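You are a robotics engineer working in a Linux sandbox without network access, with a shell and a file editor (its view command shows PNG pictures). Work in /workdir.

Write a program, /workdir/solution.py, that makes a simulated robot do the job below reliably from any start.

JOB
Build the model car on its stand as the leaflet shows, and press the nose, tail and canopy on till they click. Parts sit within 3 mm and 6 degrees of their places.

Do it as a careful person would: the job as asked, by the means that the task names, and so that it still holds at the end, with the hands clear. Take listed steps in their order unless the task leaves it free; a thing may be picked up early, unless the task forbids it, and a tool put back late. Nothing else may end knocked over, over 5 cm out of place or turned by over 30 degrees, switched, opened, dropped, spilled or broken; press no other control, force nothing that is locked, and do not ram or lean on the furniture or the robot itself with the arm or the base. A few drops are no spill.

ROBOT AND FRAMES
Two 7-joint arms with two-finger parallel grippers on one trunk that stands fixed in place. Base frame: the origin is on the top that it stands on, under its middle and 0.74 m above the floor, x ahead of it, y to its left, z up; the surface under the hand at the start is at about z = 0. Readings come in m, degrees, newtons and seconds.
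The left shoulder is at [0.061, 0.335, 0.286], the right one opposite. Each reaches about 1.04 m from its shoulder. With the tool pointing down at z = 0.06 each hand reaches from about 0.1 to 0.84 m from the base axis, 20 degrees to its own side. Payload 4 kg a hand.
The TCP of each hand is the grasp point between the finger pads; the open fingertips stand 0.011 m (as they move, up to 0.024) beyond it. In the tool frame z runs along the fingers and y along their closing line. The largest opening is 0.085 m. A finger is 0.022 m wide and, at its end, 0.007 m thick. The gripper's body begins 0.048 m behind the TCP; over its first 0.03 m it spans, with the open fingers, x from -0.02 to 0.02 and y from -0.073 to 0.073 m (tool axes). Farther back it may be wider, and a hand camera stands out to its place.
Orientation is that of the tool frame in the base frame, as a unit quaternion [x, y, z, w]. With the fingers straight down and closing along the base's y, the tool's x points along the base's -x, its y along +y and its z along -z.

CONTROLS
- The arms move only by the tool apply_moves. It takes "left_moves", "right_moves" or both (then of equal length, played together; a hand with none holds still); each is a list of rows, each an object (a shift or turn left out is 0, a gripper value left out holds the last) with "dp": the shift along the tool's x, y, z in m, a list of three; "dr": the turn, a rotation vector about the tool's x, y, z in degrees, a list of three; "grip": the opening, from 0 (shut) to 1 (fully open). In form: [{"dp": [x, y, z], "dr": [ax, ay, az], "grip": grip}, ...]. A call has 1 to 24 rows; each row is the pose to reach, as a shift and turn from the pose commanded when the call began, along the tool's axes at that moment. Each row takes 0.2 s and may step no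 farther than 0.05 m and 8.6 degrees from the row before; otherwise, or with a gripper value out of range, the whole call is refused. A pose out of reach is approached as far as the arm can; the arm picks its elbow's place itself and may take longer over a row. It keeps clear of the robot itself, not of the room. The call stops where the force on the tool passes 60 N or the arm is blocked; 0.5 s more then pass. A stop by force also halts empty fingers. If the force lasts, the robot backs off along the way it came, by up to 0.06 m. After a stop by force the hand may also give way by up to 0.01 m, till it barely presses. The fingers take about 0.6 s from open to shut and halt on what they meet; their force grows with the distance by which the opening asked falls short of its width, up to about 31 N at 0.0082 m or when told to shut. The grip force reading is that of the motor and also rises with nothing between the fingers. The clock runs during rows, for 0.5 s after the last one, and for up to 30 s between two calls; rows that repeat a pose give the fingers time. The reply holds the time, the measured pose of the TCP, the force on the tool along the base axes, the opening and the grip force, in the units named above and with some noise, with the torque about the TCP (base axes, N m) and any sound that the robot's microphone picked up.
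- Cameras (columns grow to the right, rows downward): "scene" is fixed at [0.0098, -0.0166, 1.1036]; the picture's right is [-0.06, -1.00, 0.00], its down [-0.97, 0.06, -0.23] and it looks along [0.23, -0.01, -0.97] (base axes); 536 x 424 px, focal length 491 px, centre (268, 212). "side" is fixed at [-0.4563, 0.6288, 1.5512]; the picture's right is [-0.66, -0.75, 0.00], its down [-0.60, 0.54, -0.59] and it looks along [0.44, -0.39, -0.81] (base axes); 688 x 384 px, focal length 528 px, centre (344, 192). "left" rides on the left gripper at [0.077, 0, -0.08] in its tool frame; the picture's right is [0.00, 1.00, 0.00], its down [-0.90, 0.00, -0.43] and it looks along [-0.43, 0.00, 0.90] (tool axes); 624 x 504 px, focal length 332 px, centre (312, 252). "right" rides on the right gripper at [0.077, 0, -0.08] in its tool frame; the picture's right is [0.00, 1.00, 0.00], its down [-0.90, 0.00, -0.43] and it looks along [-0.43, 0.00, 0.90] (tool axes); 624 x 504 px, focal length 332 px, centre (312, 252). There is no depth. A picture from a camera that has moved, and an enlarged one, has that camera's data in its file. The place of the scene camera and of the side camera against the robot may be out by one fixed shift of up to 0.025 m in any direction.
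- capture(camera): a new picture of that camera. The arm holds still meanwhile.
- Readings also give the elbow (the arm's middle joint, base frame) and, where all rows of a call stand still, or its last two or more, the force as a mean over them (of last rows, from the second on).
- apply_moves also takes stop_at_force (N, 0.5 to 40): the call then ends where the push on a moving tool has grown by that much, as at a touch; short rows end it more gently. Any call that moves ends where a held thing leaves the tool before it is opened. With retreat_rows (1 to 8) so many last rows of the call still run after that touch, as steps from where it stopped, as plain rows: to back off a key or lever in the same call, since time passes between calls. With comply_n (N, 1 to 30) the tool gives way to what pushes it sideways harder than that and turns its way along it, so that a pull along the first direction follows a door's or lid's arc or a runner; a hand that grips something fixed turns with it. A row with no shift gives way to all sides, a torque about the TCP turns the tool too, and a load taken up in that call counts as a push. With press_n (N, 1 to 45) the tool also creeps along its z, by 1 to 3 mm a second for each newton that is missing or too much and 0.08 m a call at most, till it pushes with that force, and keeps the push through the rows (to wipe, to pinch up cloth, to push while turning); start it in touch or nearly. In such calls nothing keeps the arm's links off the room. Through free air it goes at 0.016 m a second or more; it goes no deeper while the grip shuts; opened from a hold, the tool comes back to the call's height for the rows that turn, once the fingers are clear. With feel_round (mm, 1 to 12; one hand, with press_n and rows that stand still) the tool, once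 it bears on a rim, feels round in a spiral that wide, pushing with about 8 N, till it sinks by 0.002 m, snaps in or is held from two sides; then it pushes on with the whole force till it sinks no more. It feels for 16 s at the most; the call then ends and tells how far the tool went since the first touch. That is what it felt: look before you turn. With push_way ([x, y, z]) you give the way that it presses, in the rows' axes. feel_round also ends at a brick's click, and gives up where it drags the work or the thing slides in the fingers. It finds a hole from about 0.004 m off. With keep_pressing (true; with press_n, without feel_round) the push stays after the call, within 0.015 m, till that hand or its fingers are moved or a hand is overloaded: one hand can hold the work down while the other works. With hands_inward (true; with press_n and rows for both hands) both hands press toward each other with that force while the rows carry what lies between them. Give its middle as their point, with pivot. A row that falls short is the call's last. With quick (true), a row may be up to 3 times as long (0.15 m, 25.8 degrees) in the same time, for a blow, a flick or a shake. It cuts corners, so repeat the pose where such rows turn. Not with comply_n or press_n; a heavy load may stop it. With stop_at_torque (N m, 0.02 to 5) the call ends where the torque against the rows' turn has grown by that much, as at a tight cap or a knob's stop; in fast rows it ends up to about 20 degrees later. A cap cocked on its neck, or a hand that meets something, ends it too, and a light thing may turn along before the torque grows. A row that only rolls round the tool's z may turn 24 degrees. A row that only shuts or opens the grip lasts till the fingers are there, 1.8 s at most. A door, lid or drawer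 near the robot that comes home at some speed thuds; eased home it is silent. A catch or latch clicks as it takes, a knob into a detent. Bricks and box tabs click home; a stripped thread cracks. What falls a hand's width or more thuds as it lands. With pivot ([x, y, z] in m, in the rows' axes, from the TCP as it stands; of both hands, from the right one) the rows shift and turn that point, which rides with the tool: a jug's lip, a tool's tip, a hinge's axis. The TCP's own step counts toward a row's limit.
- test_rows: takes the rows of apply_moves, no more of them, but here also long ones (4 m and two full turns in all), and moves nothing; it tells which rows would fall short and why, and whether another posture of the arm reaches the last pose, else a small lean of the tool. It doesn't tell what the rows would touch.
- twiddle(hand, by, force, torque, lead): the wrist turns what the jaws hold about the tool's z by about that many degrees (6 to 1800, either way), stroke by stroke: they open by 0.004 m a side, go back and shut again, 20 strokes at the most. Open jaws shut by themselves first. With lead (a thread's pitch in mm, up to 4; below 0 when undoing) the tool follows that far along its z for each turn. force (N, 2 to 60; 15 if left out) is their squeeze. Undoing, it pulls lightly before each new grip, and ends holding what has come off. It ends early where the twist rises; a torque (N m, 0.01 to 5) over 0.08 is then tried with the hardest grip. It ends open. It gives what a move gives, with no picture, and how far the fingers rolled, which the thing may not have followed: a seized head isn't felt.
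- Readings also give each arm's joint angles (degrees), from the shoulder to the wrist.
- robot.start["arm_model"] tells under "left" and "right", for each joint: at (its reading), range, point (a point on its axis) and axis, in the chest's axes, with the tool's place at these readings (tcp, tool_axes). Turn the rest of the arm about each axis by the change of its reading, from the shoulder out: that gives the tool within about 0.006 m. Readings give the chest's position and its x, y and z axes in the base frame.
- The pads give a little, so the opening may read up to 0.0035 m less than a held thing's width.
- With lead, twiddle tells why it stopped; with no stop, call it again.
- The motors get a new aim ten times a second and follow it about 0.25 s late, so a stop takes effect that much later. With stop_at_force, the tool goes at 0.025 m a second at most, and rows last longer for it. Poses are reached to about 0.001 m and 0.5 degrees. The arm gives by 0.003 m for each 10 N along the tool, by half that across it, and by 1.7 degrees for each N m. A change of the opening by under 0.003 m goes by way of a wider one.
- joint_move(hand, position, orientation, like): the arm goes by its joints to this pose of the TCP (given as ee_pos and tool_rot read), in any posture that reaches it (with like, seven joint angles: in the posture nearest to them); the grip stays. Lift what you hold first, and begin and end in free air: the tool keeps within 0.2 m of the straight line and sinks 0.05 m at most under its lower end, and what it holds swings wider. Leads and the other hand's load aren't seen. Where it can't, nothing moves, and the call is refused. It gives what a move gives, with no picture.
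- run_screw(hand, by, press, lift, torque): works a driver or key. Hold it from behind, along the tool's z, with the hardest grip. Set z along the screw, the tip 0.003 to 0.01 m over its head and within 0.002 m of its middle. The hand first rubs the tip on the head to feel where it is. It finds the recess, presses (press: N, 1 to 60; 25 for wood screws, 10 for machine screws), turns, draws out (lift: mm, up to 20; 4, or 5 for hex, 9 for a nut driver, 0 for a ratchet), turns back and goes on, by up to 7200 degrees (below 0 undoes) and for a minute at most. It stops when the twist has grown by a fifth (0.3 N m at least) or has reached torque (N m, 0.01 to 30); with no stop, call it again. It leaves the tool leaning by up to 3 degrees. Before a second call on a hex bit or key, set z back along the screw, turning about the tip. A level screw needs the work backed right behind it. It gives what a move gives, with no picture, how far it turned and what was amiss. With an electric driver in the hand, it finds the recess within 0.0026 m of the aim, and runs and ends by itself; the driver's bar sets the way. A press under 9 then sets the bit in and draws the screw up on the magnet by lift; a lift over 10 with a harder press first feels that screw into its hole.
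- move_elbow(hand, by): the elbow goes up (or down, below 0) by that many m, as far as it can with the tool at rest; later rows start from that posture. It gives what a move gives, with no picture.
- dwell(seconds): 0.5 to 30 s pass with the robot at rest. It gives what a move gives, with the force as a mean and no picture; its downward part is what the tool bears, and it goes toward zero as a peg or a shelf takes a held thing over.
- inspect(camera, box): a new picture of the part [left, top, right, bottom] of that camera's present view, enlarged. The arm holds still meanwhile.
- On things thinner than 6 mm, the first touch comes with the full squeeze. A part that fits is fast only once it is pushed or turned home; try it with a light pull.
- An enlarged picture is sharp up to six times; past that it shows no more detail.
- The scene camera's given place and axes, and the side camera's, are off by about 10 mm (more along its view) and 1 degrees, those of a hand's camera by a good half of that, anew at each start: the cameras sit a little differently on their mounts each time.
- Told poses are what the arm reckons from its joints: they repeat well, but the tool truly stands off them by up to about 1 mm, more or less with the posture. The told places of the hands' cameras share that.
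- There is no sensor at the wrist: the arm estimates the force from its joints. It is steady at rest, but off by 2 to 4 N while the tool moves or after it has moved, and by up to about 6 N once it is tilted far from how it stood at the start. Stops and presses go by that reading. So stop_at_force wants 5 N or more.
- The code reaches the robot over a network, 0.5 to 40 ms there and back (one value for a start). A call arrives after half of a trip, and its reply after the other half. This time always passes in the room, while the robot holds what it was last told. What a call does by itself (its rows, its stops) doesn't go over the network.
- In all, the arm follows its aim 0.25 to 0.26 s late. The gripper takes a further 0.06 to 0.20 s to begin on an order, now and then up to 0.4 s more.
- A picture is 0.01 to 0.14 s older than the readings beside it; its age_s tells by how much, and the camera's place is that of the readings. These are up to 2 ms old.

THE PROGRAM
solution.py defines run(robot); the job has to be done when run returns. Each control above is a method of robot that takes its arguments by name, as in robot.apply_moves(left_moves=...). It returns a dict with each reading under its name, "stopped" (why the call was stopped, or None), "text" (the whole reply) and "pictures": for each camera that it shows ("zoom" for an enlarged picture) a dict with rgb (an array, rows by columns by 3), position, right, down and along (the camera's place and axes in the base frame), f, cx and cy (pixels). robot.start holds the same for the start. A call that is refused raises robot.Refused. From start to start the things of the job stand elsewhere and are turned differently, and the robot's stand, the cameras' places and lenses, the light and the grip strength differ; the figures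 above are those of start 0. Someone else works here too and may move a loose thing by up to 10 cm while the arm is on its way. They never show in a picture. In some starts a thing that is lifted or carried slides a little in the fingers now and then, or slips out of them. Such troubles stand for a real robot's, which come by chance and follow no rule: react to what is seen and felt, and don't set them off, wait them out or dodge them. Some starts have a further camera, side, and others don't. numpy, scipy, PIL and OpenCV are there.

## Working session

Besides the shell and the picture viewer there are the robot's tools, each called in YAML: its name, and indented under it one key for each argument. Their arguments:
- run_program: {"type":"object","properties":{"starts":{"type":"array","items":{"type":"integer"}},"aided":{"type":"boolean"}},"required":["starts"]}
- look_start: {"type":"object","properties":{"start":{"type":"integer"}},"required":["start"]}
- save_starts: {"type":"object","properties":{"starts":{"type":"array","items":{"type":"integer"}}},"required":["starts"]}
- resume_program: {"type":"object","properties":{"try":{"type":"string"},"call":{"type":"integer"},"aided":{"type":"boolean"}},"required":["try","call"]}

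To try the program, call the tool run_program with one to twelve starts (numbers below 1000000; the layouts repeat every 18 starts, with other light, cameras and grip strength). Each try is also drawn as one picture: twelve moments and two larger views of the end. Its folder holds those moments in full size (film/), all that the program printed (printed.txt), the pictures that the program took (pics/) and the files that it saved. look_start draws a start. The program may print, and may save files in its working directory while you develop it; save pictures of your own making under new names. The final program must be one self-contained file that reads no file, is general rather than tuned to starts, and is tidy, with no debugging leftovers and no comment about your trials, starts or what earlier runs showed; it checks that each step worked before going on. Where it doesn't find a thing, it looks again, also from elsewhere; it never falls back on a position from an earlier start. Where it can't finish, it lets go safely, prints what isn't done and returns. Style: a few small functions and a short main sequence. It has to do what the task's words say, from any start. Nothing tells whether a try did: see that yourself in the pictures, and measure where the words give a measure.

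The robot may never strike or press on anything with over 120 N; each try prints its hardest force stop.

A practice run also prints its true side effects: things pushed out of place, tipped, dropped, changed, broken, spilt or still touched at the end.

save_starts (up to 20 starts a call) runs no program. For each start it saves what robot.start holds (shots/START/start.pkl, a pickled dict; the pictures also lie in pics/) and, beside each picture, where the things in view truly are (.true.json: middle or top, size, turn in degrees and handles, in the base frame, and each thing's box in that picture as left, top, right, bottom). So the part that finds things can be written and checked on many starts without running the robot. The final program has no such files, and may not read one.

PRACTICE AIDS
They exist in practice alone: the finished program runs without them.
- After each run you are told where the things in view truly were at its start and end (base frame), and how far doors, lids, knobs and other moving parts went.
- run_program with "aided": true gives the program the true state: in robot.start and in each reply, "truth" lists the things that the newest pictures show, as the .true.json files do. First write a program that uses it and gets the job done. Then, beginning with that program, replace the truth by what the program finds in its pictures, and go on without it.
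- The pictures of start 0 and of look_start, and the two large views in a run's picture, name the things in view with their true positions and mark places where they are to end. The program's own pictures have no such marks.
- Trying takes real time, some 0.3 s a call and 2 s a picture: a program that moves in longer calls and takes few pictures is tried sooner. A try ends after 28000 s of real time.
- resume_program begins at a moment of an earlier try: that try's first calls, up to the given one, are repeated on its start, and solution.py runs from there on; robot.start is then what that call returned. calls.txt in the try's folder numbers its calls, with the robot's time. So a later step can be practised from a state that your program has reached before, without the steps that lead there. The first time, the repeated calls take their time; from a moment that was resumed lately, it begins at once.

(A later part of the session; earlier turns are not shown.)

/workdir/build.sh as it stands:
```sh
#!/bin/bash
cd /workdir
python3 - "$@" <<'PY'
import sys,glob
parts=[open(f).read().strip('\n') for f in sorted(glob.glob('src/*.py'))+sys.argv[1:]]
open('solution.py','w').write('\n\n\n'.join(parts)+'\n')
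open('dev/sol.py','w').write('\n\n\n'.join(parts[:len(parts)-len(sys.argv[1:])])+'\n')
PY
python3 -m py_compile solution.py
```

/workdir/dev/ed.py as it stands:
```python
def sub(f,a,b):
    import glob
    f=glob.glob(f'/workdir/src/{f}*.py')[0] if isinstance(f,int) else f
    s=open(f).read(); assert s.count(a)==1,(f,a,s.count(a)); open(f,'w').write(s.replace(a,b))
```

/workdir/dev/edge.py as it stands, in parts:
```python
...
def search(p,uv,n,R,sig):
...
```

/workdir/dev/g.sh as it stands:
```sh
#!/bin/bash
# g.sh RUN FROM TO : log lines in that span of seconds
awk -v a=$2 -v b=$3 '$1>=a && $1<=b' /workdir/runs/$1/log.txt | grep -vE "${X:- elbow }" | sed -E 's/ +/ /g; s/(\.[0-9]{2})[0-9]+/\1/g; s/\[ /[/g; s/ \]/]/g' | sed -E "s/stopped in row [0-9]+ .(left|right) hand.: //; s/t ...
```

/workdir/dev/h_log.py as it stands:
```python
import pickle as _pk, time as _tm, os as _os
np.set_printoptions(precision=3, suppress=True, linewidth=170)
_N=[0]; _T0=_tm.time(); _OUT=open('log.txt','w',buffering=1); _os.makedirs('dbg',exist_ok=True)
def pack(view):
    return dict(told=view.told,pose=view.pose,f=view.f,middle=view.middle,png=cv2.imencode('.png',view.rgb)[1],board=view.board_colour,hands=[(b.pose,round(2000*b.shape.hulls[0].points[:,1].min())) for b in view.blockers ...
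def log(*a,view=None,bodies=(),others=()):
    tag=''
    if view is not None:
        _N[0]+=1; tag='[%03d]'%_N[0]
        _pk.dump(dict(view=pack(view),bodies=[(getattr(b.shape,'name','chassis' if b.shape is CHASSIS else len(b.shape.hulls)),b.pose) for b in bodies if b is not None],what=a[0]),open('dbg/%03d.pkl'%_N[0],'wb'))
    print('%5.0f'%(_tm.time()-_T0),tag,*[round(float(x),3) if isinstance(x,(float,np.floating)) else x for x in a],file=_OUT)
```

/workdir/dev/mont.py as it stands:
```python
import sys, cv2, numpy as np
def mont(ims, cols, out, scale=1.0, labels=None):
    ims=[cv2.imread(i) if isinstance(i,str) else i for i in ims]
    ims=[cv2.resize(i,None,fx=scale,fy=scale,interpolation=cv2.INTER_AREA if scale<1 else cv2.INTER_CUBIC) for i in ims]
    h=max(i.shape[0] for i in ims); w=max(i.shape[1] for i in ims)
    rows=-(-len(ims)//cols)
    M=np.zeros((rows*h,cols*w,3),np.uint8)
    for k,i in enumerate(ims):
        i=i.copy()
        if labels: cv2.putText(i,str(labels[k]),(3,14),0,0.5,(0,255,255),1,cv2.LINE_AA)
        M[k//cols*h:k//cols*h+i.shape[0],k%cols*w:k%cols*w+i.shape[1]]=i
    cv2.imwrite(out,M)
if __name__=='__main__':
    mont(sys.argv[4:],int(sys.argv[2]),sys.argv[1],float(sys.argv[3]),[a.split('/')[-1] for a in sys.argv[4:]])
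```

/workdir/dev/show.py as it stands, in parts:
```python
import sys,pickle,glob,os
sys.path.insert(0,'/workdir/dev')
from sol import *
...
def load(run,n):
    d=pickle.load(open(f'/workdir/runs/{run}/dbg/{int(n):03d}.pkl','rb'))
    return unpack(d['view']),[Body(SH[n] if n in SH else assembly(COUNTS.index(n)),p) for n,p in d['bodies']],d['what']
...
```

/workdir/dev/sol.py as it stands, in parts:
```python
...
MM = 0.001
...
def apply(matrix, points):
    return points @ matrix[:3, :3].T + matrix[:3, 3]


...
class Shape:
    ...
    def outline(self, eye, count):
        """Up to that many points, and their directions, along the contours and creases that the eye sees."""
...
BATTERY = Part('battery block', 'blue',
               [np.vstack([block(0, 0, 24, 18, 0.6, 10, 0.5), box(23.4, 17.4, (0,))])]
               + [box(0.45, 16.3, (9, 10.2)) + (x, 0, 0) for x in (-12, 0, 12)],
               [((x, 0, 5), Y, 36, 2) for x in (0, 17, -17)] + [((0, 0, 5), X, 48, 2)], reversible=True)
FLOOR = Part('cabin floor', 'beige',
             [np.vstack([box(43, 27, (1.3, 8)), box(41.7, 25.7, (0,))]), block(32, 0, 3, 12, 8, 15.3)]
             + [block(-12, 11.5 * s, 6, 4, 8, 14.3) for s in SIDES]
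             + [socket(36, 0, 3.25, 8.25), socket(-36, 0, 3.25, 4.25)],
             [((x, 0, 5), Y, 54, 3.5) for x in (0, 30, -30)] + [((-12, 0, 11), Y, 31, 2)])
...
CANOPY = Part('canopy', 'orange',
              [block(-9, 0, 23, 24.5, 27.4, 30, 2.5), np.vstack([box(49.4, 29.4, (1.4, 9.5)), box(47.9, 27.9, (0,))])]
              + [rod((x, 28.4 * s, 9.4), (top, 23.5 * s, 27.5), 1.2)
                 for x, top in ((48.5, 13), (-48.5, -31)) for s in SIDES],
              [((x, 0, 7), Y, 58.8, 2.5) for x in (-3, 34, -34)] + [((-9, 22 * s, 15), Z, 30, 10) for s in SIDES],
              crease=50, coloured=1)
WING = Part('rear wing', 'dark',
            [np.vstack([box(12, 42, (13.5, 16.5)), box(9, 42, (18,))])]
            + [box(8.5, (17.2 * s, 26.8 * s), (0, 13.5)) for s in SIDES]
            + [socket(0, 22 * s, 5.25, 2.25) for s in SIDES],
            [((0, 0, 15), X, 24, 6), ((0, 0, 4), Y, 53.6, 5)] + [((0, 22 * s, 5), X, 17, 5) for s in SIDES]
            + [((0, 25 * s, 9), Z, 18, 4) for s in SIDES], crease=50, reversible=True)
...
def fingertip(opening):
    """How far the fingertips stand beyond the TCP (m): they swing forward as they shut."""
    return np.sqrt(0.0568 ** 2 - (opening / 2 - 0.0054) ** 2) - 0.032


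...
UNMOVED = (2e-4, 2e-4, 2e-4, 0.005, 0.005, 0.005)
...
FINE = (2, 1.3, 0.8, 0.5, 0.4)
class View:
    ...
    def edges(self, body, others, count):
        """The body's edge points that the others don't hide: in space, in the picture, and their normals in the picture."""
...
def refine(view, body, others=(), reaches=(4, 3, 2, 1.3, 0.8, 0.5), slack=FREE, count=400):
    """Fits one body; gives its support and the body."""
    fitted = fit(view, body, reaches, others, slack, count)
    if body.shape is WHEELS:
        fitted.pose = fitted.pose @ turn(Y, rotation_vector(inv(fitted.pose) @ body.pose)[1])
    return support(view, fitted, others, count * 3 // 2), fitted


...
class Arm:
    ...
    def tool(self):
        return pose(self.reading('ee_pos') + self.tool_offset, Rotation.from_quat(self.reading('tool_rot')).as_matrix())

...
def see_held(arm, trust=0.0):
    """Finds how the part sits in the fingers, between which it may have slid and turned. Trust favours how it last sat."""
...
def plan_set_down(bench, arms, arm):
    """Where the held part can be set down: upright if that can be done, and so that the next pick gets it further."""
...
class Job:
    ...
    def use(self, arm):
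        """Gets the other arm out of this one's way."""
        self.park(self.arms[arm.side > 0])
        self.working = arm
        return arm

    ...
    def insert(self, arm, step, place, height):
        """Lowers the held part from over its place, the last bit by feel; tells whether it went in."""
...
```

run_program:
  starts: [1,2,3,5,6,7,9,28]
  aided: true

```text
start 1: the program ran to its end; ended at 1269 s after 571 calls; force stops 0; side effects: none; picture: runs/023_start1/film.png
truly, at the start (base frame, m): wheel set middle [0.425, 0.311, 0.029], turned -90.0 degrees; model seat middle [0.414, 0.232, 0.027], turned -123.0 degrees; side panel middle [0.362, -0.195, 0.03], turned 0.0 degrees; wheel set middle [0.288, 0.47, 0.018], turned 62.0 degrees; model seat middle [0.377, 0.387, 0.015], turned 167.0 degrees; side panel middle [0.436, -0.025, 0.03], turned 163.0 degrees; battery block middle [0.451, 0.373, 0.012], turned 57.0 degrees; cabin floor middle [0.431, 0.122, 0.02], turned -170.0 degrees; dashboard middle [0.327, 0.202, 0.022], turned 14.0 degrees; rear wing middle [0.41, -0.348, 0.021], turned -170.0 degrees; car nose middle [0.176, -0.135, 0.026], turned 19.0 degrees; car tail middle [0.182, -0.281, 0.029], turned 178.0 degrees; canopy middle [0.214, -0.419, 0.025], turned 84.0 degrees; chassis stand middle [0.305, -0.045, 0.04], turned -90.0 degrees; coupe board middle [0.345, -0.045, 0.008], turned -90.0 degrees; car leaflet middle [0.634, -0.008, 0.133], turned -90.0 degrees
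truly, at the end (base frame, m): wheel set middle [0.306, -0.117, 0.046], turned 90.0 degrees; model seat middle [0.294, -0.031, 0.073], turned -92.0 degrees; side panel middle [0.267, -0.045, 0.058], turned -90.0 degrees; wheel set middle [0.304, 0.027, 0.046], turned 90.0 degrees; model seat middle [0.316, -0.031, 0.073], turned -90.0 degrees; side panel middle [0.343, -0.045, 0.058], turned 90.0 degrees; battery block middle [0.305, -0.045, 0.045], turned -90.0 degrees; cabin floor middle [0.305, -0.045, 0.058], turned -90.0 degrees; dashboard middle [0.305, -0.075, 0.068], turned -89.0 degrees; rear wing middle [0.305, 0.049, 0.084], turned 90.0 degrees; car nose middle [0.305, -0.124, 0.058], turned -90.0 degrees; car tail middle [0.305, 0.034, 0.061], turned -90.0 degrees; canopy middle [0.305, -0.045, 0.083], turned -90.0 degrees; orange t-shirt middle [0.615, -0.402, 0.044], its own corners (two of the hem, then the upper outer ends) [[0.521, -0.41, 0.003], [0.625, -0.383, 0.002], [0.534, -0.531, 0.012], [0.546, -0.343, 0.001]], the middle of its top edge [0.725, -0.434, 0.004], 12% lying open; green t-shirt middle [0.627, 0.329, 0.046], its own corners (two of the hem, then the upper outer ends) [[0.725, 0.286, 0.002], [0.693, 0.305, 0.002], [0.724, 0.369, 0.031], [0.723, 0.355, 0.004]], the middle of its top edge [0.568, 0.35, 0.079], 13% lying open
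The car is built.

start 2: the program ran to its end; ended at 1776 s after 794 calls; force stops 0; side effects: none; picture: runs/023_start2/film.png
truly, at the start (base frame, m): wheel set middle [0.428, 0.521, 0.024], turned -165.0 degrees; model seat middle [0.478, 0.384, 0.027], turned 168.0 degrees; side panel middle [0.472, 0.156, 0.03], turned 76.0 degrees; wheel set middle [0.301, 0.402, 0.03], turned 6.0 degrees; model seat middle [0.166, 0.288, 0.014], turned 13.0 degrees; side panel middle [0.167, 0.001, 0.018], turned 106.0 degrees; battery block middle [0.327, 0.549, 0.005], turned 128.0 degrees; cabin floor middle [0.153, 0.404, 0.008], turned 103.0 degrees; dashboard middle [0.164, 0.183, 0.01], turned -93.0 degrees; rear wing middle [0.332, -0.21, 0.021], turned -160.0 degrees; car nose middle [0.227, -0.123, 0.03], turned 178.0 degrees; car tail middle [0.454, -0.151, 0.033], turned 39.0 degrees; canopy middle [0.208, -0.236, 0.027], turned 162.0 degrees; car leaflet middle [0.627, 0.113, 0.133], turned -89.0 degrees; chassis stand middle [0.305, 0.105, 0.04], turned -90.0 degrees; coupe board middle [0.345, 0.105, 0.008], turned -90.0 degrees
truly, at the end (base frame, m): wheel set middle [0.305, 0.033, 0.046], turned -90.0 degrees; model seat middle [0.316, 0.118, 0.073], turned -90.0 degrees; side panel middle [0.267, 0.104, 0.058], turned -90.0 degrees; wheel set middle [0.304, 0.177, 0.046], turned -90.0 degrees; model seat middle [0.293, 0.118, 0.073], turned -92.0 degrees; side panel middle [0.343, 0.104, 0.058], turned 90.0 degrees; battery block middle [0.305, 0.105, 0.045], turned -90.0 degrees; cabin floor middle [0.304, 0.105, 0.058], turned -90.0 degrees; dashboard middle [0.304, 0.075, 0.068], turned -89.0 degrees; rear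 wing middle [0.305, 0.198, 0.084], turned -90.0 degrees; car nose middle [0.305, 0.026, 0.058], turned -90.0 degrees; car tail middle [0.305, 0.184, 0.061], turned -90.0 degrees; canopy middle [0.305, 0.105, 0.083], turned -89.0 degrees; green t-shirt middle [0.627, 0.479, 0.046], its own corners (two of the hem, then the upper outer ends) [[0.725, 0.436, 0.002], [0.693, 0.455, 0.002], [0.724, 0.519, 0.031], [0.723, 0.505, 0.004]], the middle of its top edge [0.568, 0.5, 0.079], 13% lying open; orange t-shirt middle [0.615, -0.252, 0.044], its own corners (two of the hem, then the upper outer ends) [[0.521, -0.26, 0.003], [0.625, -0.233, 0.002], [0.534, -0.381, 0.012], [0.546, -0.193, 0.001]], the middle of its top edge [0.725, -0.284, 0.004], 12% lying open
The car is built.

start 3: the program ran to its end; ended at 1188 s after 553 calls; force stops 0; side effects: none; picture: runs/023_start3/film.png
truly, at the start (base frame, m): wheel set middle [0.152, 0.374, 0.018], turned 165.0 degrees; model seat middle [0.139, 0.275, 0.015], turned 1.0 degrees; side panel middle [0.154, -0.052, 0.018], turned -53.0 degrees; wheel set middle [0.344, 0.341, 0.03], turned -167.0 degrees; model seat middle [0.147, 0.034, 0.015], turned -76.0 degrees; side panel middle [0.466, 0.121, 0.03], turned -94.0 degrees; battery block middle [0.359, 0.175, 0.017], turned -180.0 degrees; cabin floor middle [0.259, 0.353, 0.02], turned 103.0 degrees; dashboard middle [0.134, 0.198, 0.01], turned -164.0 degrees; rear wing middle [0.453, -0.327, 0.021], turned -80.0 degrees; car nose middle [0.368, -0.42, 0.026], turned 138.0 degrees; car tail middle [0.346, -0.212, 0.033], turned 167.0 degrees; canopy middle [0.21, -0.279, 0.027], turned -24.0 degrees; car leaflet middle [0.619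, -0.019, 0.133], turned -91.0 degrees; coupe board middle [0.345, 0.005, 0.008], turned -90.0 degrees; chassis stand middle [0.305, 0.005, 0.04], turned -90.0 degrees
truly, at the end (base frame, m): wheel set middle [0.305, 0.076, 0.046], turned 90.0 degrees; model seat middle [0.293, 0.018, 0.073], turned -90.0 degrees; side panel middle [0.267, 0.004, 0.058], turned -90.0 degrees; wheel set middle [0.304, -0.068, 0.046], turned 90.0 degrees; model seat middle [0.316, 0.018, 0.073], turned -90.0 degrees; side panel middle [0.343, 0.004, 0.058], turned 90.0 degrees; battery block middle [0.305, 0.004, 0.045], turned 90.0 degrees; cabin floor middle [0.305, 0.004, 0.058], turned -90.0 degrees; dashboard middle [0.304, -0.025, 0.068], turned -89.0 degrees; rear wing middle [0.305, 0.098, 0.084], turned -90.0 degrees; car nose middle [0.305, -0.075, 0.058], turned -90.0 degrees; car tail middle [0.305, 0.083, 0.061], turned -90.0 degrees; canopy middle [0.305, 0.004, 0.083], turned -90.0 degrees; orange t-shirt middle [0.615, -0.352, 0.044], its own corners (two of the hem, then the upper outer ends) [[0.521, -0.36, 0.003], [0.625, -0.333, 0.002], [0.534, -0.481, 0.012], [0.546, -0.293, 0.001]], the middle of its top edge [0.725, -0.384, 0.004], 12% lying open; green t-shirt middle [0.627, 0.379, 0.046], its own corners (two of the hem, then the upper outer ends) [[0.725, 0.336, 0.002], [0.693, 0.355, 0.002], [0.724, 0.419, 0.031], [0.723, 0.405, 0.004]], the middle of its top edge [0.568, 0.4, 0.079], 13% lying open
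The car is built.

start 5: the program ran to its end; ended at 1165 s after 551 calls; force stops 1, the hardest at 60 N; side effects: none; picture: runs/023_start5/film.png
truly, at the start (base frame, m): wheel set middle [0.463, 0.328, 0.024], turned -154.0 degrees; model seat middle [0.202, 0.119, 0.027], turned 16.0 degrees; side panel middle [0.285, 0.101, 0.03], turned 67.0 degrees; wheel set middle [0.397, 0.208, 0.03], turned 89.0 degrees; model seat middle [0.372, 0.339, 0.009], turned -7.0 degrees; side panel middle [0.428, -0.158, 0.03], turned -129.0 degrees; battery block middle [0.463, 0.124, 0.017], turned 38.0 degrees; cabin floor middle [0.204, 0.196, 0.02], turned -7.0 degrees; dashboard middle [0.163, 0.008, 0.01], turned -160.0 degrees; rear wing middle [0.417, -0.285, 0.021], turned 75.0 degrees; car nose middle [0.389, -0.394, 0.03], turned -159.0 degrees; car tail middle [0.314, -0.515, 0.029], turned -176.0 degrees; canopy middle [0.151, -0.124, 0.015], turned 106.0 degrees; car leaflet middle [0.62, -0.095, 0.133], turned -90.0 degrees; green t-shirt middle [0.626, 0.279, 0.046], its own corners (two of the hem, then the upper outer ends) [[0.725, 0.237, 0.002], [0.693, 0.255, 0.002], [0.723, 0.319, 0.031], [0.722, 0.305, 0.004]], the middle of its top edge [0.568, 0.301, 0.079], 13% lying open; chassis stand middle [0.305, -0.095, 0.04], turned -90.0 degrees
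truly, at the end (base frame, m): wheel set middle [0.305, -0.023, 0.046], turned 90.0 degrees; model seat middle [0.316, -0.082, 0.073], turned -90.0 degrees; side panel middle [0.267, -0.095, 0.058], turned -90.0 degrees; wheel set middle [0.305, -0.167, 0.047], turned 90.0 degrees; model seat middle [0.294, -0.082, 0.073], turned -90.0 degrees; side panel middle [0.343, -0.095, 0.058], turned 90.0 degrees; battery block middle [0.305, -0.095, 0.045], turned 90.0 degrees; cabin floor middle [0.305, -0.095, 0.058], turned -90.0 degrees; dashboard middle [0.305, -0.125, 0.068], turned -90.0 degrees; rear wing middle [0.465, -0.305, 0.021], turned 73.0 degrees; car nose middle [0.305, -0.174, 0.058], turned -89.0 degrees; car tail middle [0.305, -0.016, 0.061], turned -90.0 degrees; canopy middle [0.456, -0.077, 0.027], turned 7.0 degrees; chassis stand middle [0.305, -0.095, 0.04], turned -90.0 degrees; coupe board middle [0.345, -0.095, 0.008], turned -90.0 degrees; car leaflet middle [0.62, -0.095, 0.133], turned -90.0 degrees
Stopped: there is nowhere to set the canopy down. Not mounted: canopy, rear wing.

start 6: the program ran to its end; ended at 1497 s after 640 calls; force stops 0; side effects: none; picture: runs/023_start6/film.png
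truly, at the start (base frame, m): wheel set middle [0.393, 0.418, 0.024], turned 61.0 degrees; model seat middle [0.393, -0.028, 0.027], turned 81.0 degrees; side panel middle [0.439, 0.139, 0.03], turned 159.0 degrees; wheel set middle [0.179, 0.218, 0.024], turned 55.0 degrees; model seat middle [0.208, -0.123, 0.027], turned 30.0 degrees; side panel middle [0.493, -0.051, 0.03], turned -80.0 degrees; battery block middle [0.313, 0.426, 0.011], turned 90.0 degrees; cabin floor middle [0.146, 0.06, 0.014], turned -140.0 degrees; dashboard middle [0.437, 0.192, 0.022], turned -94.0 degrees; rear wing middle [0.467, -0.201, 0.021], turned -106.0 degrees; car nose middle [0.144, -0.217, 0.018], turned -87.0 degrees; car tail middle [0.319, -0.213, 0.033], turned -42.0 degrees; canopy middle [0.396, -0.43, 0.021], turned -8.0 degrees; green t-shirt middle [0.626, 0.379, 0.046], its own corners (two of the hem, then the upper outer ends) [[0.725, 0.337, 0.002], [0.693, 0.355, 0.002], [0.723, 0.419, 0.031], [0.722, 0.405, 0.004]], the middle of its top edge [0.568, 0.401, 0.079], 13% lying open; car leaflet middle [0.62, 0.005, 0.133], turned -90.0 degrees; chassis stand middle [0.305, 0.005, 0.04], turned -90.0 degrees
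truly, at the end (base frame, m): wheel set middle [0.306, -0.067, 0.046], turned -90.0 degrees; model seat middle [0.317, 0.018, 0.073], turned -89.0 degrees; side panel middle [0.267, 0.005, 0.058], turned -90.0 degrees; wheel set middle [0.305, 0.077, 0.046], turned 90.0 degrees; model seat middle [0.293, 0.018, 0.073], turned -90.0 degrees; side panel middle [0.343, 0.005, 0.058], turned 90.0 degrees; battery block middle [0.305, 0.005, 0.045], turned 90.0 degrees; cabin floor middle [0.305, 0.005, 0.058], turned -90.0 degrees; dashboard middle [0.305, -0.025, 0.068], turned -90.0 degrees; rear wing middle [0.305, 0.098, 0.084], turned 90.0 degrees; car nose middle [0.305, -0.074, 0.058], turned -90.0 degrees; car tail middle [0.305, 0.084, 0.061], turned -90.0 degrees; canopy middle [0.305, 0.005, 0.083], turned -90.0 degrees; green t-shirt middle [0.626, 0.379, 0.046], its own corners (two of the hem, then the upper outer ends) [[0.725, 0.337, 0.002], [0.693, 0.355, 0.002], [0.723, 0.419, 0.031], [0.722, 0.405, 0.004]], the middle of its top edge [0.568, 0.401, 0.079], 13% lying open; orange t-shirt middle [0.615, -0.352, 0.044], its own corners (two of the hem, then the upper outer ends) [[0.521, -0.36, 0.003], [0.626, -0.333, 0.002], [0.534, -0.481, 0.012], [0.546, -0.292, 0.001]], the middle of its top edge [0.725, -0.384, 0.004], 12% lying open
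The car is built.

start 7: the program ran to its end; ended at 1101 s after 538 calls; force stops 0; side effects: none; picture: runs/023_start7/film.png
truly, at the start (base frame, m): wheel set middle [0.48, 0.398, 0.024], turned -12.0 degrees; model seat middle [0.359, 0.219, 0.027], turned 111.0 degrees; side panel middle [0.474, 0.075, 0.03], turned -115.0 degrees; wheel set middle [0.331, 0.305, 0.03], turned -96.0 degrees; model seat middle [0.409, 0.339, 0.027], turned 153.0 degrees; side panel middle [0.434, 0.249, 0.03], turned -109.0 degrees; battery block middle [0.177, 0.061, 0.012], turned -49.0 degrees; cabin floor middle [0.293, 0.438, 0.015], turned 136.0 degrees; dashboard middle [0.134, 0.231, 0.01], turned 172.0 degrees; rear wing middle [0.359, -0.322, 0.021], turned 58.0 degrees; car nose middle [0.375, -0.231, 0.03], turned -104.0 degrees; car tail middle [0.181, -0.09, 0.029], turned -169.0 degrees; canopy middle [0.177, -0.295, 0.024], turned 24.0 degrees; car leaflet middle [0.634, 0.018, 0.133], turned -90.0 degrees; chassis stand middle [0.305, 0.005, 0.04], turned -90.0 degrees; coupe board middle [0.345, 0.005, 0.008], turned -90.0 degrees
truly, at the end (base frame, m): wheel set middle [0.305, -0.067, 0.046], turned -90.0 degrees; model seat middle [0.293, 0.018, 0.073], turned -90.0 degrees; side panel middle [0.343, 0.005, 0.058], turned 90.0 degrees; wheel set middle [0.304, 0.077, 0.046], turned -90.0 degrees; model seat middle [0.316, 0.019, 0.073], turned -90.0 degrees; side panel middle [0.267, 0.005, 0.058], turned -90.0 degrees; battery block middle [0.305, 0.005, 0.045], turned 90.0 degrees; cabin floor middle [0.305, 0.005, 0.058], turned -90.0 degrees; dashboard middle [0.305, -0.025, 0.068], turned -90.0 degrees; rear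 wing middle [0.305, 0.099, 0.084], turned -90.0 degrees; car nose middle [0.305, -0.074, 0.058], turned -90.0 degrees; car tail middle [0.305, 0.084, 0.061], turned -90.0 degrees; canopy middle [0.305, 0.005, 0.083], turned -90.0 degrees; green t-shirt middle [0.624, 0.379, 0.044], its own corners (two of the hem, then the upper outer ends) [[0.725, 0.337, 0.002], [0.693, 0.355, 0.002], [0.723, 0.42, 0.032], [0.722, 0.405, 0.004]], the middle of its top edge [0.556, 0.4, 0.065], 13% lying open; orange t-shirt middle [0.615, -0.352, 0.044], its own corners (two of the hem, then the upper outer ends) [[0.521, -0.36, 0.003], [0.626, -0.333, 0.002], [0.534, -0.481, 0.012], [0.546, -0.292, 0.001]], the middle of its top edge [0.725, -0.384, 0.004], 12% lying open
The car is built.

start 9: the program ran to its end; ended at 1295 s after 542 calls; force stops 0; side effects: none; picture: runs/023_start9/film.png
truly, at the start (base frame, m): wheel set middle [0.48, 0.376, 0.024], turned -13.0 degrees; model seat middle [0.398, -0.087, 0.027], turned 34.0 degrees; side panel middle [0.264, 0.304, 0.03], turned 85.0 degrees; wheel set middle [0.144, 0.228, 0.018], turned -120.0 degrees; model seat middle [0.159, 0.149, 0.015], turned 58.0 degrees; side panel middle [0.466, -0.022, 0.03], turned 88.0 degrees; battery block middle [0.328, 0.377, 0.011], turned 93.0 degrees; cabin floor middle [0.181, 0.348, 0.017], turned -24.0 degrees; dashboard middle [0.181, 0.071, 0.018], turned 110.0 degrees; rear wing middle [0.146, -0.248, 0.009], turned 152.0 degrees; car nose middle [0.422, -0.343, 0.03], turned 73.0 degrees; car tail middle [0.409, -0.235, 0.033], turned -168.0 degrees; canopy middle [0.339, -0.47, 0.023], turned 156.0 degrees; car leaflet middle [0.622, -0.056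, 0.133], turned -92.0 degrees; green t-shirt middle [0.626, 0.329, 0.046], its own corners (two of the hem, then the upper outer ends) [[0.725, 0.287, 0.002], [0.693, 0.305, 0.002], [0.723, 0.369, 0.031], [0.722, 0.355, 0.004]], the middle of its top edge [0.568, 0.351, 0.079], 13% lying open; chassis stand middle [0.305, -0.045, 0.04], turned -90.0 degrees
truly, at the end (base frame, m): wheel set middle [0.31, -0.116, 0.046], turned -89.0 degrees; model seat middle [0.32, -0.031, 0.073], turned -89.0 degrees; side panel middle [0.272, -0.045, 0.058], turned -89.0 degrees; wheel set middle [0.307, 0.028, 0.046], turned -89.0 degrees; model seat middle [0.297, -0.031, 0.073], turned -89.0 degrees; side panel middle [0.348, -0.043, 0.058], turned 91.0 degrees; battery block middle [0.309, -0.044, 0.045], turned -89.0 degrees; cabin floor middle [0.309, -0.044, 0.058], turned -89.0 degrees; dashboard middle [0.31, -0.074, 0.068], turned -90.0 degrees; rear wing middle [0.307, 0.05, 0.084], turned 91.0 degrees; car nose middle [0.311, -0.123, 0.058], turned -89.0 degrees; car tail middle [0.308, 0.035, 0.061], turned -89.0 degrees; canopy middle [0.309, -0.044, 0.083], turned -89.0 degrees; green t-shirt middle [0.626, 0.329, 0.046], its own corners (two of the hem, then the upper outer ends) [[0.725, 0.287, 0.002], [0.693, 0.305, 0.002], [0.723, 0.369, 0.031], [0.722, 0.355, 0.004]], the middle of its top edge [0.568, 0.351, 0.079], 13% lying open; orange t-shirt middle [0.615, -0.402, 0.044], its own corners (two of the hem, then the upper outer ends) [[0.521, -0.41, 0.003], [0.626, -0.383, 0.002], [0.534, -0.531, 0.012], [0.546, -0.342, 0.001]], the middle of its top edge [0.725, -0.434, 0.004], 12% lying open
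The car is built.

start 28: the program ran to its end; ended at 1143 s after 555 calls; force stops 0; side effects: none; picture: runs/023_start28/film.png
truly, at the start (base frame, m): wheel set middle [0.388, 0.454, 0.018], turned 103.0 degrees; model seat middle [0.466, 0.432, 0.009], turned -172.0 degrees; side panel middle [0.169, 0.054, 0.025], turned 159.0 degrees; wheel set middle [0.212, 0.4, 0.024], turned 92.0 degrees; model seat middle [0.164, -0.051, 0.014], turned 27.0 degrees; side panel middle [0.488, -0.094, 0.03], turned -79.0 degrees; battery block middle [0.085, 0.122, 0.005], turned -172.0 degrees; cabin floor middle [0.269, 0.243, 0.02], turned 20.0 degrees; dashboard middle [0.415, 0.242, 0.022], turned -43.0 degrees; rear wing middle [0.384, -0.384, 0.016], turned 6.0 degrees; car nose middle [0.207, -0.201, 0.03], turned 144.0 degrees; car tail middle [0.422, -0.148, 0.033], turned -173.0 degrees; canopy middle [0.208, -0.394, 0.024], turned 30.0 degrees; car leaflet middle [0.619, 0.017, 0.133], turned -90.0 degrees; coupe board middle [0.345, 0.005, 0.008], turned -90.0 degrees; chassis stand middle [0.305, 0.005, 0.04], turned -90.0 degrees
truly, at the end (base frame, m): wheel set middle [0.305, -0.067, 0.046], turned 90.0 degrees; model seat middle [0.316, 0.019, 0.073], turned -90.0 degrees; side panel middle [0.267, 0.005, 0.058], turned -90.0 degrees; wheel set middle [0.305, 0.077, 0.046], turned 90.0 degrees; model seat middle [0.293, 0.019, 0.073], turned -90.0 degrees; side panel middle [0.343, 0.005, 0.058], turned 90.0 degrees; battery block middle [0.305, 0.005, 0.045], turned -90.0 degrees; cabin floor middle [0.305, 0.005, 0.058], turned -90.0 degrees; dashboard middle [0.304, -0.024, 0.068], turned -90.0 degrees; rear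 wing middle [0.305, 0.099, 0.084], turned 90.0 degrees; car nose middle [0.305, -0.074, 0.058], turned -90.0 degrees; car tail middle [0.305, 0.084, 0.061], turned -90.0 degrees; canopy middle [0.305, 0.005, 0.083], turned -90.0 degrees; green t-shirt middle [0.626, 0.379, 0.046], its own corners (two of the hem, then the upper outer ends) [[0.725, 0.337, 0.002], [0.693, 0.355, 0.002], [0.723, 0.419, 0.031], [0.722, 0.405, 0.004]], the middle of its top edge [0.568, 0.401, 0.079], 13% lying open; orange t-shirt middle [0.615, -0.352, 0.044], its own corners (two of the hem, then the upper outer ends) [[0.521, -0.36, 0.003], [0.626, -0.333, 0.002], [0.534, -0.481, 0.012], [0.546, -0.292, 0.001]], the middle of its top edge [0.725, -0.384, 0.004], 12% lying open
The car is built.
```

```bash
cd /workdir && grep -c DROP runs/023_*/log.txt | tr '\n' ' '; t=$(grep -m1 "PLAN canopy" runs/023_start5/log.txt | awk '{print $1}'); W=150 dev/g.sh 023_start5 $t 9999 | head -70
```

```text
runs/023_start1/log.txt:5 runs/023_start2/log.txt:6 runs/023_start28/log.txt:0 runs/023_start3/log.txt:5 runs/023_start5/log.txt:4 runs/023_start6/log.txt:6 runs/023_start7/log.txt:2 runs/023_start9/log.txt:2  1431 PLAN canopy left 6.29 0.05 [0.00 0. -1.] 0 1109.1
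 1437 [178] before pick 0.90 [-0.40 0.42 -0.] [-0. -0. -0.04]
 1443 gripped 0.05 0.05 38.7 [0. 0.2 2.9] [-0.10 0.41 0.42]
 1446 [179] held 0.77 [0.49 -1.32 0.50] [0.13 -0.00 -0.20]
 1451 [180] held 0.60 [0.60 1.49 -1.82] [-0.12 2.41 -0.40]
 1453 [181] held 0.79 [-47.99 -0.9 -33.86] [0.64 88.54 0.92]
 1459 [182] car 0.26 0.58 [0.26 0.27 -0.00] [0. -0. 0.26]
 1489 [183] car far 0.40 [-0.38 -0.02 0.00] [0. -0. -0.20]
 1489 SETBACK the car is not to be seen
 1490 SETBACK there is nowhere to set the canopy down
 1491 SETBACK there is nowhere to set the canopy down
 1491 SETBACK there is nowhere to set the canopy down
 1492 SETBACK there is nowhere to set the canopy down
 1493 SETBACK there is nowhere to set the canopy down
 1493 SETBACK there is nowhere to set the canopy down
 1495 SETBACK there is nowhere to set the canopy down
 1495 SETBACK there is nowhere to set the canopy down
 1496 SETBACK there is nowhere to set the canopy down
 1497 SETBACK there is nowhere to set the canopy down
 1497 SETBACK there is nowhere to set the canopy down
 1498 SETBACK there is nowhere to set the canopy down
 1499 SETBACK there is nowhere to set the canopy down
 1500 SETBACK there is nowhere to set the canopy down
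 1500 SETBACK there is nowhere to set the canopy down
 1502 SETBACK there is nowhere to set the canopy down
 1503 SETBACK there is nowhere to set the canopy down
 1517 stopped left touch [-0.6 1.2 -0.7] [0.30 -0.09 0.11]
```

```bash
cd /workdir && grep -n "stopped" runs/023_start5/log.txt | grep -v "force on the tool changed" | cut -c1-220;  TH=2 python3 dev/show.py 023_start5 4 0.55 179 180 181 183
```

```text
59:  291    stopped left stopped in row 7 (left hand): the held thing left the tool; the commanded pose is now the measured one [-0.5 -1.3  1.1] [0.463 0.209 0.125]
83:  350    stopped left stopped in row 15 (left hand): the held thing left the tool; the commanded pose is now the measured one [-0.6  1.5 -1. ] [ 0.311 -0.016  0.119]
104:  400    stopped left stopped in row 2 (left hand): the force on the tool passed its limit at 60 N (the readings are from after the stop); the commanded pose is now the mea [-1.2  0.6  2.4] [0.463 0.125 0.043]
```

View /workdir/v/a.png

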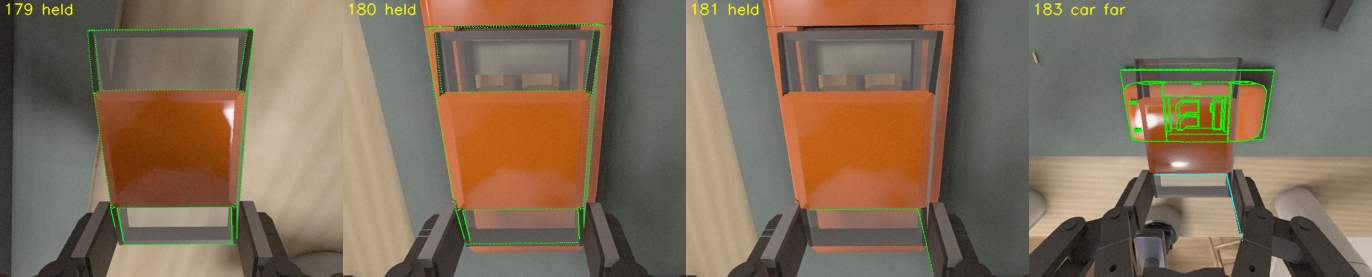

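```bash
cd /workdir && sed -n 98,112p runs/023_start5/log.txt | grep -v elbow | cut -c1-170; cat > /tmp/c4.py <<'E'
import sys; sys.path.insert(0,'/workdir/dev')
from show import *
import re,collections
S=collections.defaultdict(list)
for f in sorted(glob.glob('runs/019_*/log.txt')+glob.glob('runs/02[13]_*/log.txt')):
    for l in open(f):
        m=re.search(r'\[(\d+)\] (held|mounted|before pick|found) (?:[a-z ]+ )?(\d\.\d+)',l)
        if not m or float(m[3])<0.45: continue
        v,(b,*o),_=load(f.split('/')[1],m[1])
        n=len(v.edges(b,o,600)[0]); tot=len(b.shape.outline(apply(inv(b.pose),v.eye),600)[0])
        S[m[2] if m[2]!='held' else b.shape.name].append((round(n/tot,2),n,f.split('/')[1].replace('_start','/')+':'+m[1]))
for k,v in sorted(S.items()): print(k,len(v),np.median([x[0] for x in v]),sorted(v)[:5])
E
python3 /tmp/c4.py
```

```text
  383    lowered 5.5 [-0.567  0.252  5.23 ] [-1.1  0.5 -1.1]
  388 [053] car 0.72 0.872 [ 0.102 -0.233 -0.043] [-0.     0.    -0.002]
  390 [054] mounted wheel set 0.803 [-0.518  0.384 -0.024] [-0.044  0.    -0.083] 0.837 [-0.706  0.403 -0.432]
  393  PLAN battery block left 2.126 0.036 [ 0.001  0.    -1.   ] 0 239.5
  396 [055] before pick 0.844 [0.601 0.356 0.   ] [-0.     0.    -0.088]
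  400    stopped left stopped in row 2 (left hand): the force on the tool passed its limit at 60 N (the readings are from after the stop); the commanded pose is now the m
  400    gripped 0.0 0.036 31.6 [-1.2  0.6  2.4] [-0.029 -0.184  3.424]
  401  SETBACK the battery block was not caught
  404 [056] survey [0.365 0.124 0.   ] None
  406 [057] found battery block 0.696 [0.445 0.147 0.017] [0. 0. 1.]
  407  PLAN battery block left 2.126 0.036 [ 0.001  0.    -1.   ] 0 259.2
  412 [058] before pick 0.85 [0.48  0.222 0.   ] [-0.    -0.     0.075]
battery block 97 0.79 [(0.77, 385, '021/61:059'), (0.77, 386, '021/61:061'), (0.77, 387, '021/65:051'), (0.77, 387, '023/7:051'), (0.77, 388, '023/1:056')]
before pick 517 1.0 [(1.0, 177, '023/2:124'), (1.0, 199, '019/28:074'), (1.0, 199, '023/28:087'), (1.0, 224, '023/28:181'), (1.0, 238, '023/2:220')]
cabin floor 103 0.92 [(0.91, 448, '019/24:056'), (0.91, 450, '019/21:063'), (0.91, 450, '019/21:065'), (0.91, 450, '019/24:057'), (0.91, 450, '019/24:059')]
canopy 116 0.96 [(0.29, 67, '023/5:181'), (0.82, 197, '023/2:222'), (0.82, 198, '023/2:221'), (0.82, 414, '023/2:224'), (0.82, 416, '023/2:223')]
dashboard 90 0.83 [(0.79, 270, '021/65:089'), (0.79, 271, '021/65:086'), (0.79, 271, '021/65:087'), (0.79, 367, '023/2:138'), (0.8, 276, '019/29:085')]
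found 549 1.0 [(0.26, 133, '023/2:080'), (0.33, 171, '023/2:094'), (0.33, 173, '023/2:069'), (0.34, 168, '023/7:008'), (0.48, 140, '021/61:015')]
mounted 500 1.0 [(0.63, 256, '021/60:107'), (0.63, 257, '021/65:110'), (0.63, 258, '019/24:104'), (0.63, 258, '019/40:120'), (0.63, 259, '021/67:110')]
nose 119 0.86 [(0.45, 138, '023/5:147'), (0.53, 168, '023/5:146'), (0.68, 310, '023/6:133'), (0.68, 310, '023/6:134'), (0.76, 286, '023/3:132')]
rear wing 118 0.71 [(0.37, 83, '021/67:145'), (0.39, 87, '021/67:144'), (0.46, 103, '023/3:177'), (0.5, 112, '021/70:146'), (0.52, 116, '021/70:147')]
seat 225 0.44 [(0.14, 57, '019/28:065'), (0.15, 58, '019/28:064'), (0.19, 71, '019/29:074'), (0.19, 76, '023/1:081'), (0.2, 76, '019/29:075')]
side panel 239 0.71 [(0.38, 123, '021/67:103'), (0.39, 122, '021/67:105'), (0.39, 134, '021/61:123'), (0.4, 123, '021/67:102'), (0.41, 139, '021/61:122')]
tail 108 0.89 [(0.66, 216, '023/5:167'), (0.67, 331, '023/5:163'), (0.68, 335, '023/5:164'), (0.68, 335, '023/5:165'), (0.7, 229, '023/5:166')]
wheel set 189 0.6 [(0.47, 195, '023/9:045'), (0.48, 197, '023/9:042'), (0.48, 198, '023/9:043'), (0.55, 218, '019/24:041'), (0.55, 218, '019/24:043')]
```

```bash
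cd /workdir && TH=2 python3 dev/show.py 019_start28 4 0.55 65 019_start29:74 021_start67:145 023_start5:147; grep -n "" runs/023_start5/calls.txt | awk -F: 'NR>=1 && NR<=2' | cut -c1-200; grep -n "60 N" runs/023_start5/calls.txt | cut -c1-250
```

```text
1:1 5.3 s apply_moves
2:2 6.5 s apply_moves
```

View /workdir/v/a.png

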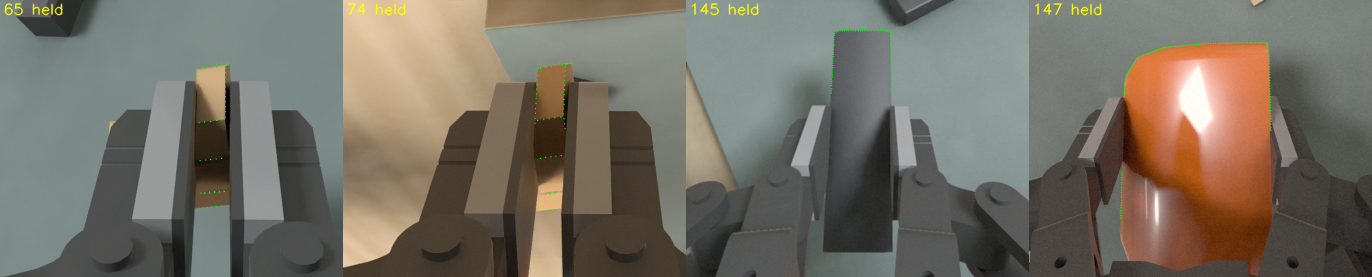

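```bash
cd /workdir && PYTHONPATH=dev python3 - <<'E'
from ed import sub
sub(6,'''for turned in turns for depth in (-4, 0, 4, 8)]
''','''for turned in turns for depth in (-4, 0, 4, 8)]
        guesses = [guess for guess in guesses if len(view.edges(guess, (), 600)[0]) > 0.6 * shown]
''')
sub(6,'''    unmoved_score, unmoved = refine(view, body, reaches=FINE[2:], slack=UNMOVED)
''','''    unmoved_score, unmoved = refine(view, body, reaches=FINE[2:], slack=UNMOVED)
    shown = len(view.edges(body, (), 600)[0])
''')
sub(8,'''        body = plan_set_down(self.bench, self.arms, self.use(arm))
''','''        with suppress(Setback):
            see_held(arm)
        body = plan_set_down(self.bench, self.arms, self.use(arm))
''')
E
awk '$2>238 && $2<262' runs/023_start5/calls.txt
```

```text
121 239.5 s apply_moves
122 239.5 s inspect
123 240.1 s inspect
124 244.2 s apply_moves
125 244.2 s inspect
126 246.7 s apply_moves
127 249.4 s apply_moves
128 250.6 s apply_moves
129 251.9 s apply_moves
130 254.4 s apply_moves
131 256.9 s apply_moves
132 259.2 s apply_moves
133 259.2 s capture
134 259.2 s inspect
```

```bash
cd /workdir && sed -i 's/\[0\]) > 0.6 \* shown\]/[0]) >= 0.6 * shown]/' src/6_look.py && cat > solution.py <<'E'
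def run(robot):
    print(robot.start['text'][:600])
    r = robot.capture(camera='left')
    print([t for t in r['truth'] if 'battery' in str(t)])
    r = robot.apply_moves(left_moves=[{'grip': 0}] * 2)
    print(r['text'][:700])
    r = robot.capture(camera='left')
    print([t for t in r['truth'] if 'battery' in str(t)])
E
```

```text
(no output)
```

resume_program:
  try: "023_start5"
  call: 127
  aided: true

```text
start 5: the program ran to its end; ended at 251 s after 3 calls; force stops 1, the hardest at 60 N; side effects: cm battery is still touched; picture: runs/024_start5/film.png
truly, at the start (base frame, m): wheel set middle [0.463, 0.328, 0.024], turned -154.0 degrees; model seat middle [0.202, 0.119, 0.027], turned 16.0 degrees; side panel middle [0.285, 0.101, 0.03], turned 67.0 degrees; wheel set middle [0.397, 0.208, 0.03], turned 89.0 degrees; model seat middle [0.372, 0.339, 0.009], turned -7.0 degrees; side panel middle [0.428, -0.158, 0.03], turned -129.0 degrees; battery block middle [0.463, 0.124, 0.017], turned 38.0 degrees; cabin floor middle [0.204, 0.196, 0.02], turned -7.0 degrees; dashboard middle [0.163, 0.008, 0.01], turned -160.0 degrees; rear wing middle [0.417, -0.285, 0.021], turned 75.0 degrees; car nose middle [0.389, -0.394, 0.03], turned -159.0 degrees; car tail middle [0.314, -0.515, 0.029], turned -176.0 degrees; canopy middle [0.151, -0.124, 0.015], turned 106.0 degrees; car leaflet middle [0.62, -0.095, 0.133], turned -90.0 degrees; green t-shirt middle [0.626, 0.279, 0.046], its own corners (two of the hem, then the upper outer ends) [[0.725, 0.237, 0.002], [0.693, 0.255, 0.002], [0.723, 0.319, 0.031], [0.722, 0.305, 0.004]], the middle of its top edge [0.568, 0.301, 0.079], 13% lying open; chassis stand middle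 [0.305, -0.095, 0.04], turned -90.0 degrees
truly, at the end (base frame, m): wheel set middle [0.305, -0.022, 0.046], turned 90.0 degrees; model seat middle [0.202, 0.119, 0.027], turned 16.0 degrees; side panel middle [0.285, 0.101, 0.03], turned 67.0 degrees; wheel set middle [0.305, -0.167, 0.046], turned 90.0 degrees; model seat middle [0.372, 0.339, 0.009], turned -7.0 degrees; side panel middle [0.428, -0.158, 0.03], turned -129.0 degrees; battery block middle [0.453, 0.137, 0.017], turned 46.0 degrees; cabin floor middle [0.204, 0.196, 0.02], turned -7.0 degrees; dashboard middle [0.163, 0.008, 0.01], turned -160.0 degrees; rear wing middle [0.417, -0.285, 0.021], turned 75.0 degrees; car nose middle [0.389, -0.394, 0.03], turned -159.0 degrees; car tail middle [0.314, -0.515, 0.029], turned -176.0 degrees; canopy middle [0.151, -0.124, 0.015], turned 106.0 degrees; green t-shirt middle [0.626, 0.279, 0.046], its own corners (two of the hem, then the upper outer ends) [[0.725, 0.237, 0.002], [0.693, 0.255, 0.002], [0.723, 0.319, 0.031], [0.722, 0.305, 0.004]], the middle of its top edge [0.568, 0.301, 0.079], 13% lying open; coupe board middle [0.345, -0.095, 0.008], turned -90.0 degrees; car leaflet middle [0.62, -0.095, 0.133], turned -90.0 degrees
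time_s: 249.4
left_ee_pos: [0.4636, 0.1234, 0.0422]
left_tool_rot: [0.947, 0.321, 0.0, 0.0]
left_force: [-0.4, -0.2, -0.9]
left_ft_torque: [-0.01, -0.11, 0.14]
left_width: 0.0444
left_finger_force: 0.2
left_joint angles: [22.2, 40.5, -7.0, 104.2, 7.9, 35.8, -71.5]
left_elbow: [0.3139, 0.232, 0.6062]
right_ee_pos: [0.3503, -0.6252, 0.25]
right_tool_rot: [1.0, -0.002, 0.002, 0.0]
right_force: [-0.9, -1.2, -0.1]
right_ft_torque: [0.24, -0.03, -0.04]
right_width: 0.0852
right_finger_force: 0.0
right_joint angles: [-27.1, 18.0, 24.9, 97.3, -8.3, 66.4, 54.0]
right_elbow: [0.175, -0.3961, 0.685]
left
[{'name': 'battery block', 'centre': [0.463, 0.124, 0.017], 'size': [0.048, 0.036, 0.01], 'yaw': 38.0, 'tilt': 0, 'foot_top_z': [0.012, 0.022]}]
time_s: 250.6
left_ee_pos: [0.4642, 0.1233, 0.0457]
left_tool_rot: [0.947, 0.321, 0.0, -0.001]
left_force: [-1.2, 0.6, 2.4]
left_mean force: [-0.89, -0.14, 4.98]
left_ft_torque: [-0.11, -0.1, 0.17]
left_width: 0.0
left_finger_force: 30.8
left_joint angles: [22.2, 40.1, -7.1, 104.0, 7.8, 36.4, -71.4]
left_elbow: [0.3129, 0.233, 0.6079]
right_ee_pos: [0.3503, -0.6252, 0.25]
right_tool_rot: [1.0, -0.002, 0.002, 0.0]
right_force: [-0.8, -1.0, -0.1]
right_mean force: [-0.84, -1.26, -0.15]
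right_ft_torque: [0.18, -0.04, -0.01]
right_width: 0.0852
right_finger_force: 0.1
right_joint angles: [-27.1, 18.0, 24.9, 97.3, -8.3, 66.4, 54.0]
right_elbow: [0.175, -0.3961, 0.685]
left joints allow a turn abo
[{'name': 'battery block', 'centre': [0.453, 0.137, 0.017], 'size': [0.048, 0.036, 0.01], 'yaw': 46.0, 'tilt': 0, 'foot_top_z': [0.012, 0.022]}]
```

```bash
cd /workdir && ./build.sh dev/h_log.py; ls runs | tail -2; ls runs/024*/pics
```

```text
023_start9
024_start5
156_left.json
156_left.png
159_left.json
159_left.png
```

```bash
cd /workdir && python3 -c "
import cv2,numpy as np
cv2.imwrite('v/a.png',np.hstack([cv2.imread('runs/024_start5/pics/%d_left.png'%n)[100:,60:560] for n in (156,159)]))"
```

```text
(no output)
```

View /workdir/v/a.png

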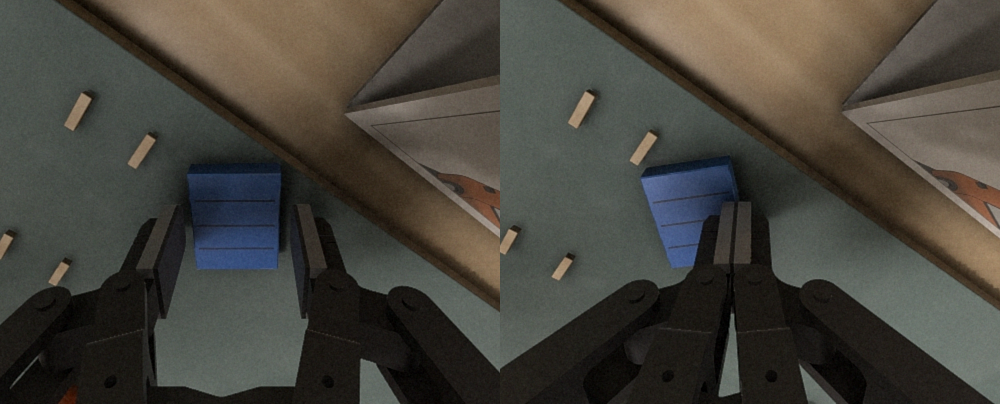

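```bash
cd /workdir && grep -B6 -A1 "calibrated left" runs/023_start5/log.txt | grep calib; (cd dev; python3 -c "
from sol import *
for p in (BATTERY,FLOOR,CANOPY,WING):
  for g in p.grasps:
    if g.tool[2,2]<-0.999 and g.cost<3.5 and g.tool[0,0]+g.tool[1,0]>0: print(p.name,round(g.cost,3),g.width,'tip z',round((g.tool[2,3]-fingertip(g.width))/MM,1))
"); cat > solution.py <<'E'
def run(robot):
    print(robot.start['pictures']['left']['position'], robot.start['left_ee_pos'])
    r = robot.apply_moves(left_moves=[{'grip': 0.033/0.085}] * 2 + [{'grip': 0}] * 2)
    print(r['text'][:260])
    r = robot.capture(camera='left')
    print([t for t in r['truth'] if 'battery' in str(t)])
E
```

```text
  205  calibrated left [  6.973  -2.485 -16.516] [ 0.542 -0.32   0.113] [ 0.013 -0.005 -0.254] 0.109
battery block 1.526 0.036000000000000004 tip z 3.0
battery block 2.126 0.036000000000000004 tip z 4.5
battery block 2.383 0.048 tip z 3.0
battery block 3.066 0.048 tip z 4.5
cabin floor 1.191 0.054 tip z 1.5
cabin floor 2.02 0.054 tip z 3.0
canopy 1.637 0.0588 tip z 4.5
rear wing 1.298 0.024 tip z 9.0
rear wing 1.898 0.024 tip z 10.5
rear wing 2.498 0.024 tip z 12.0
```

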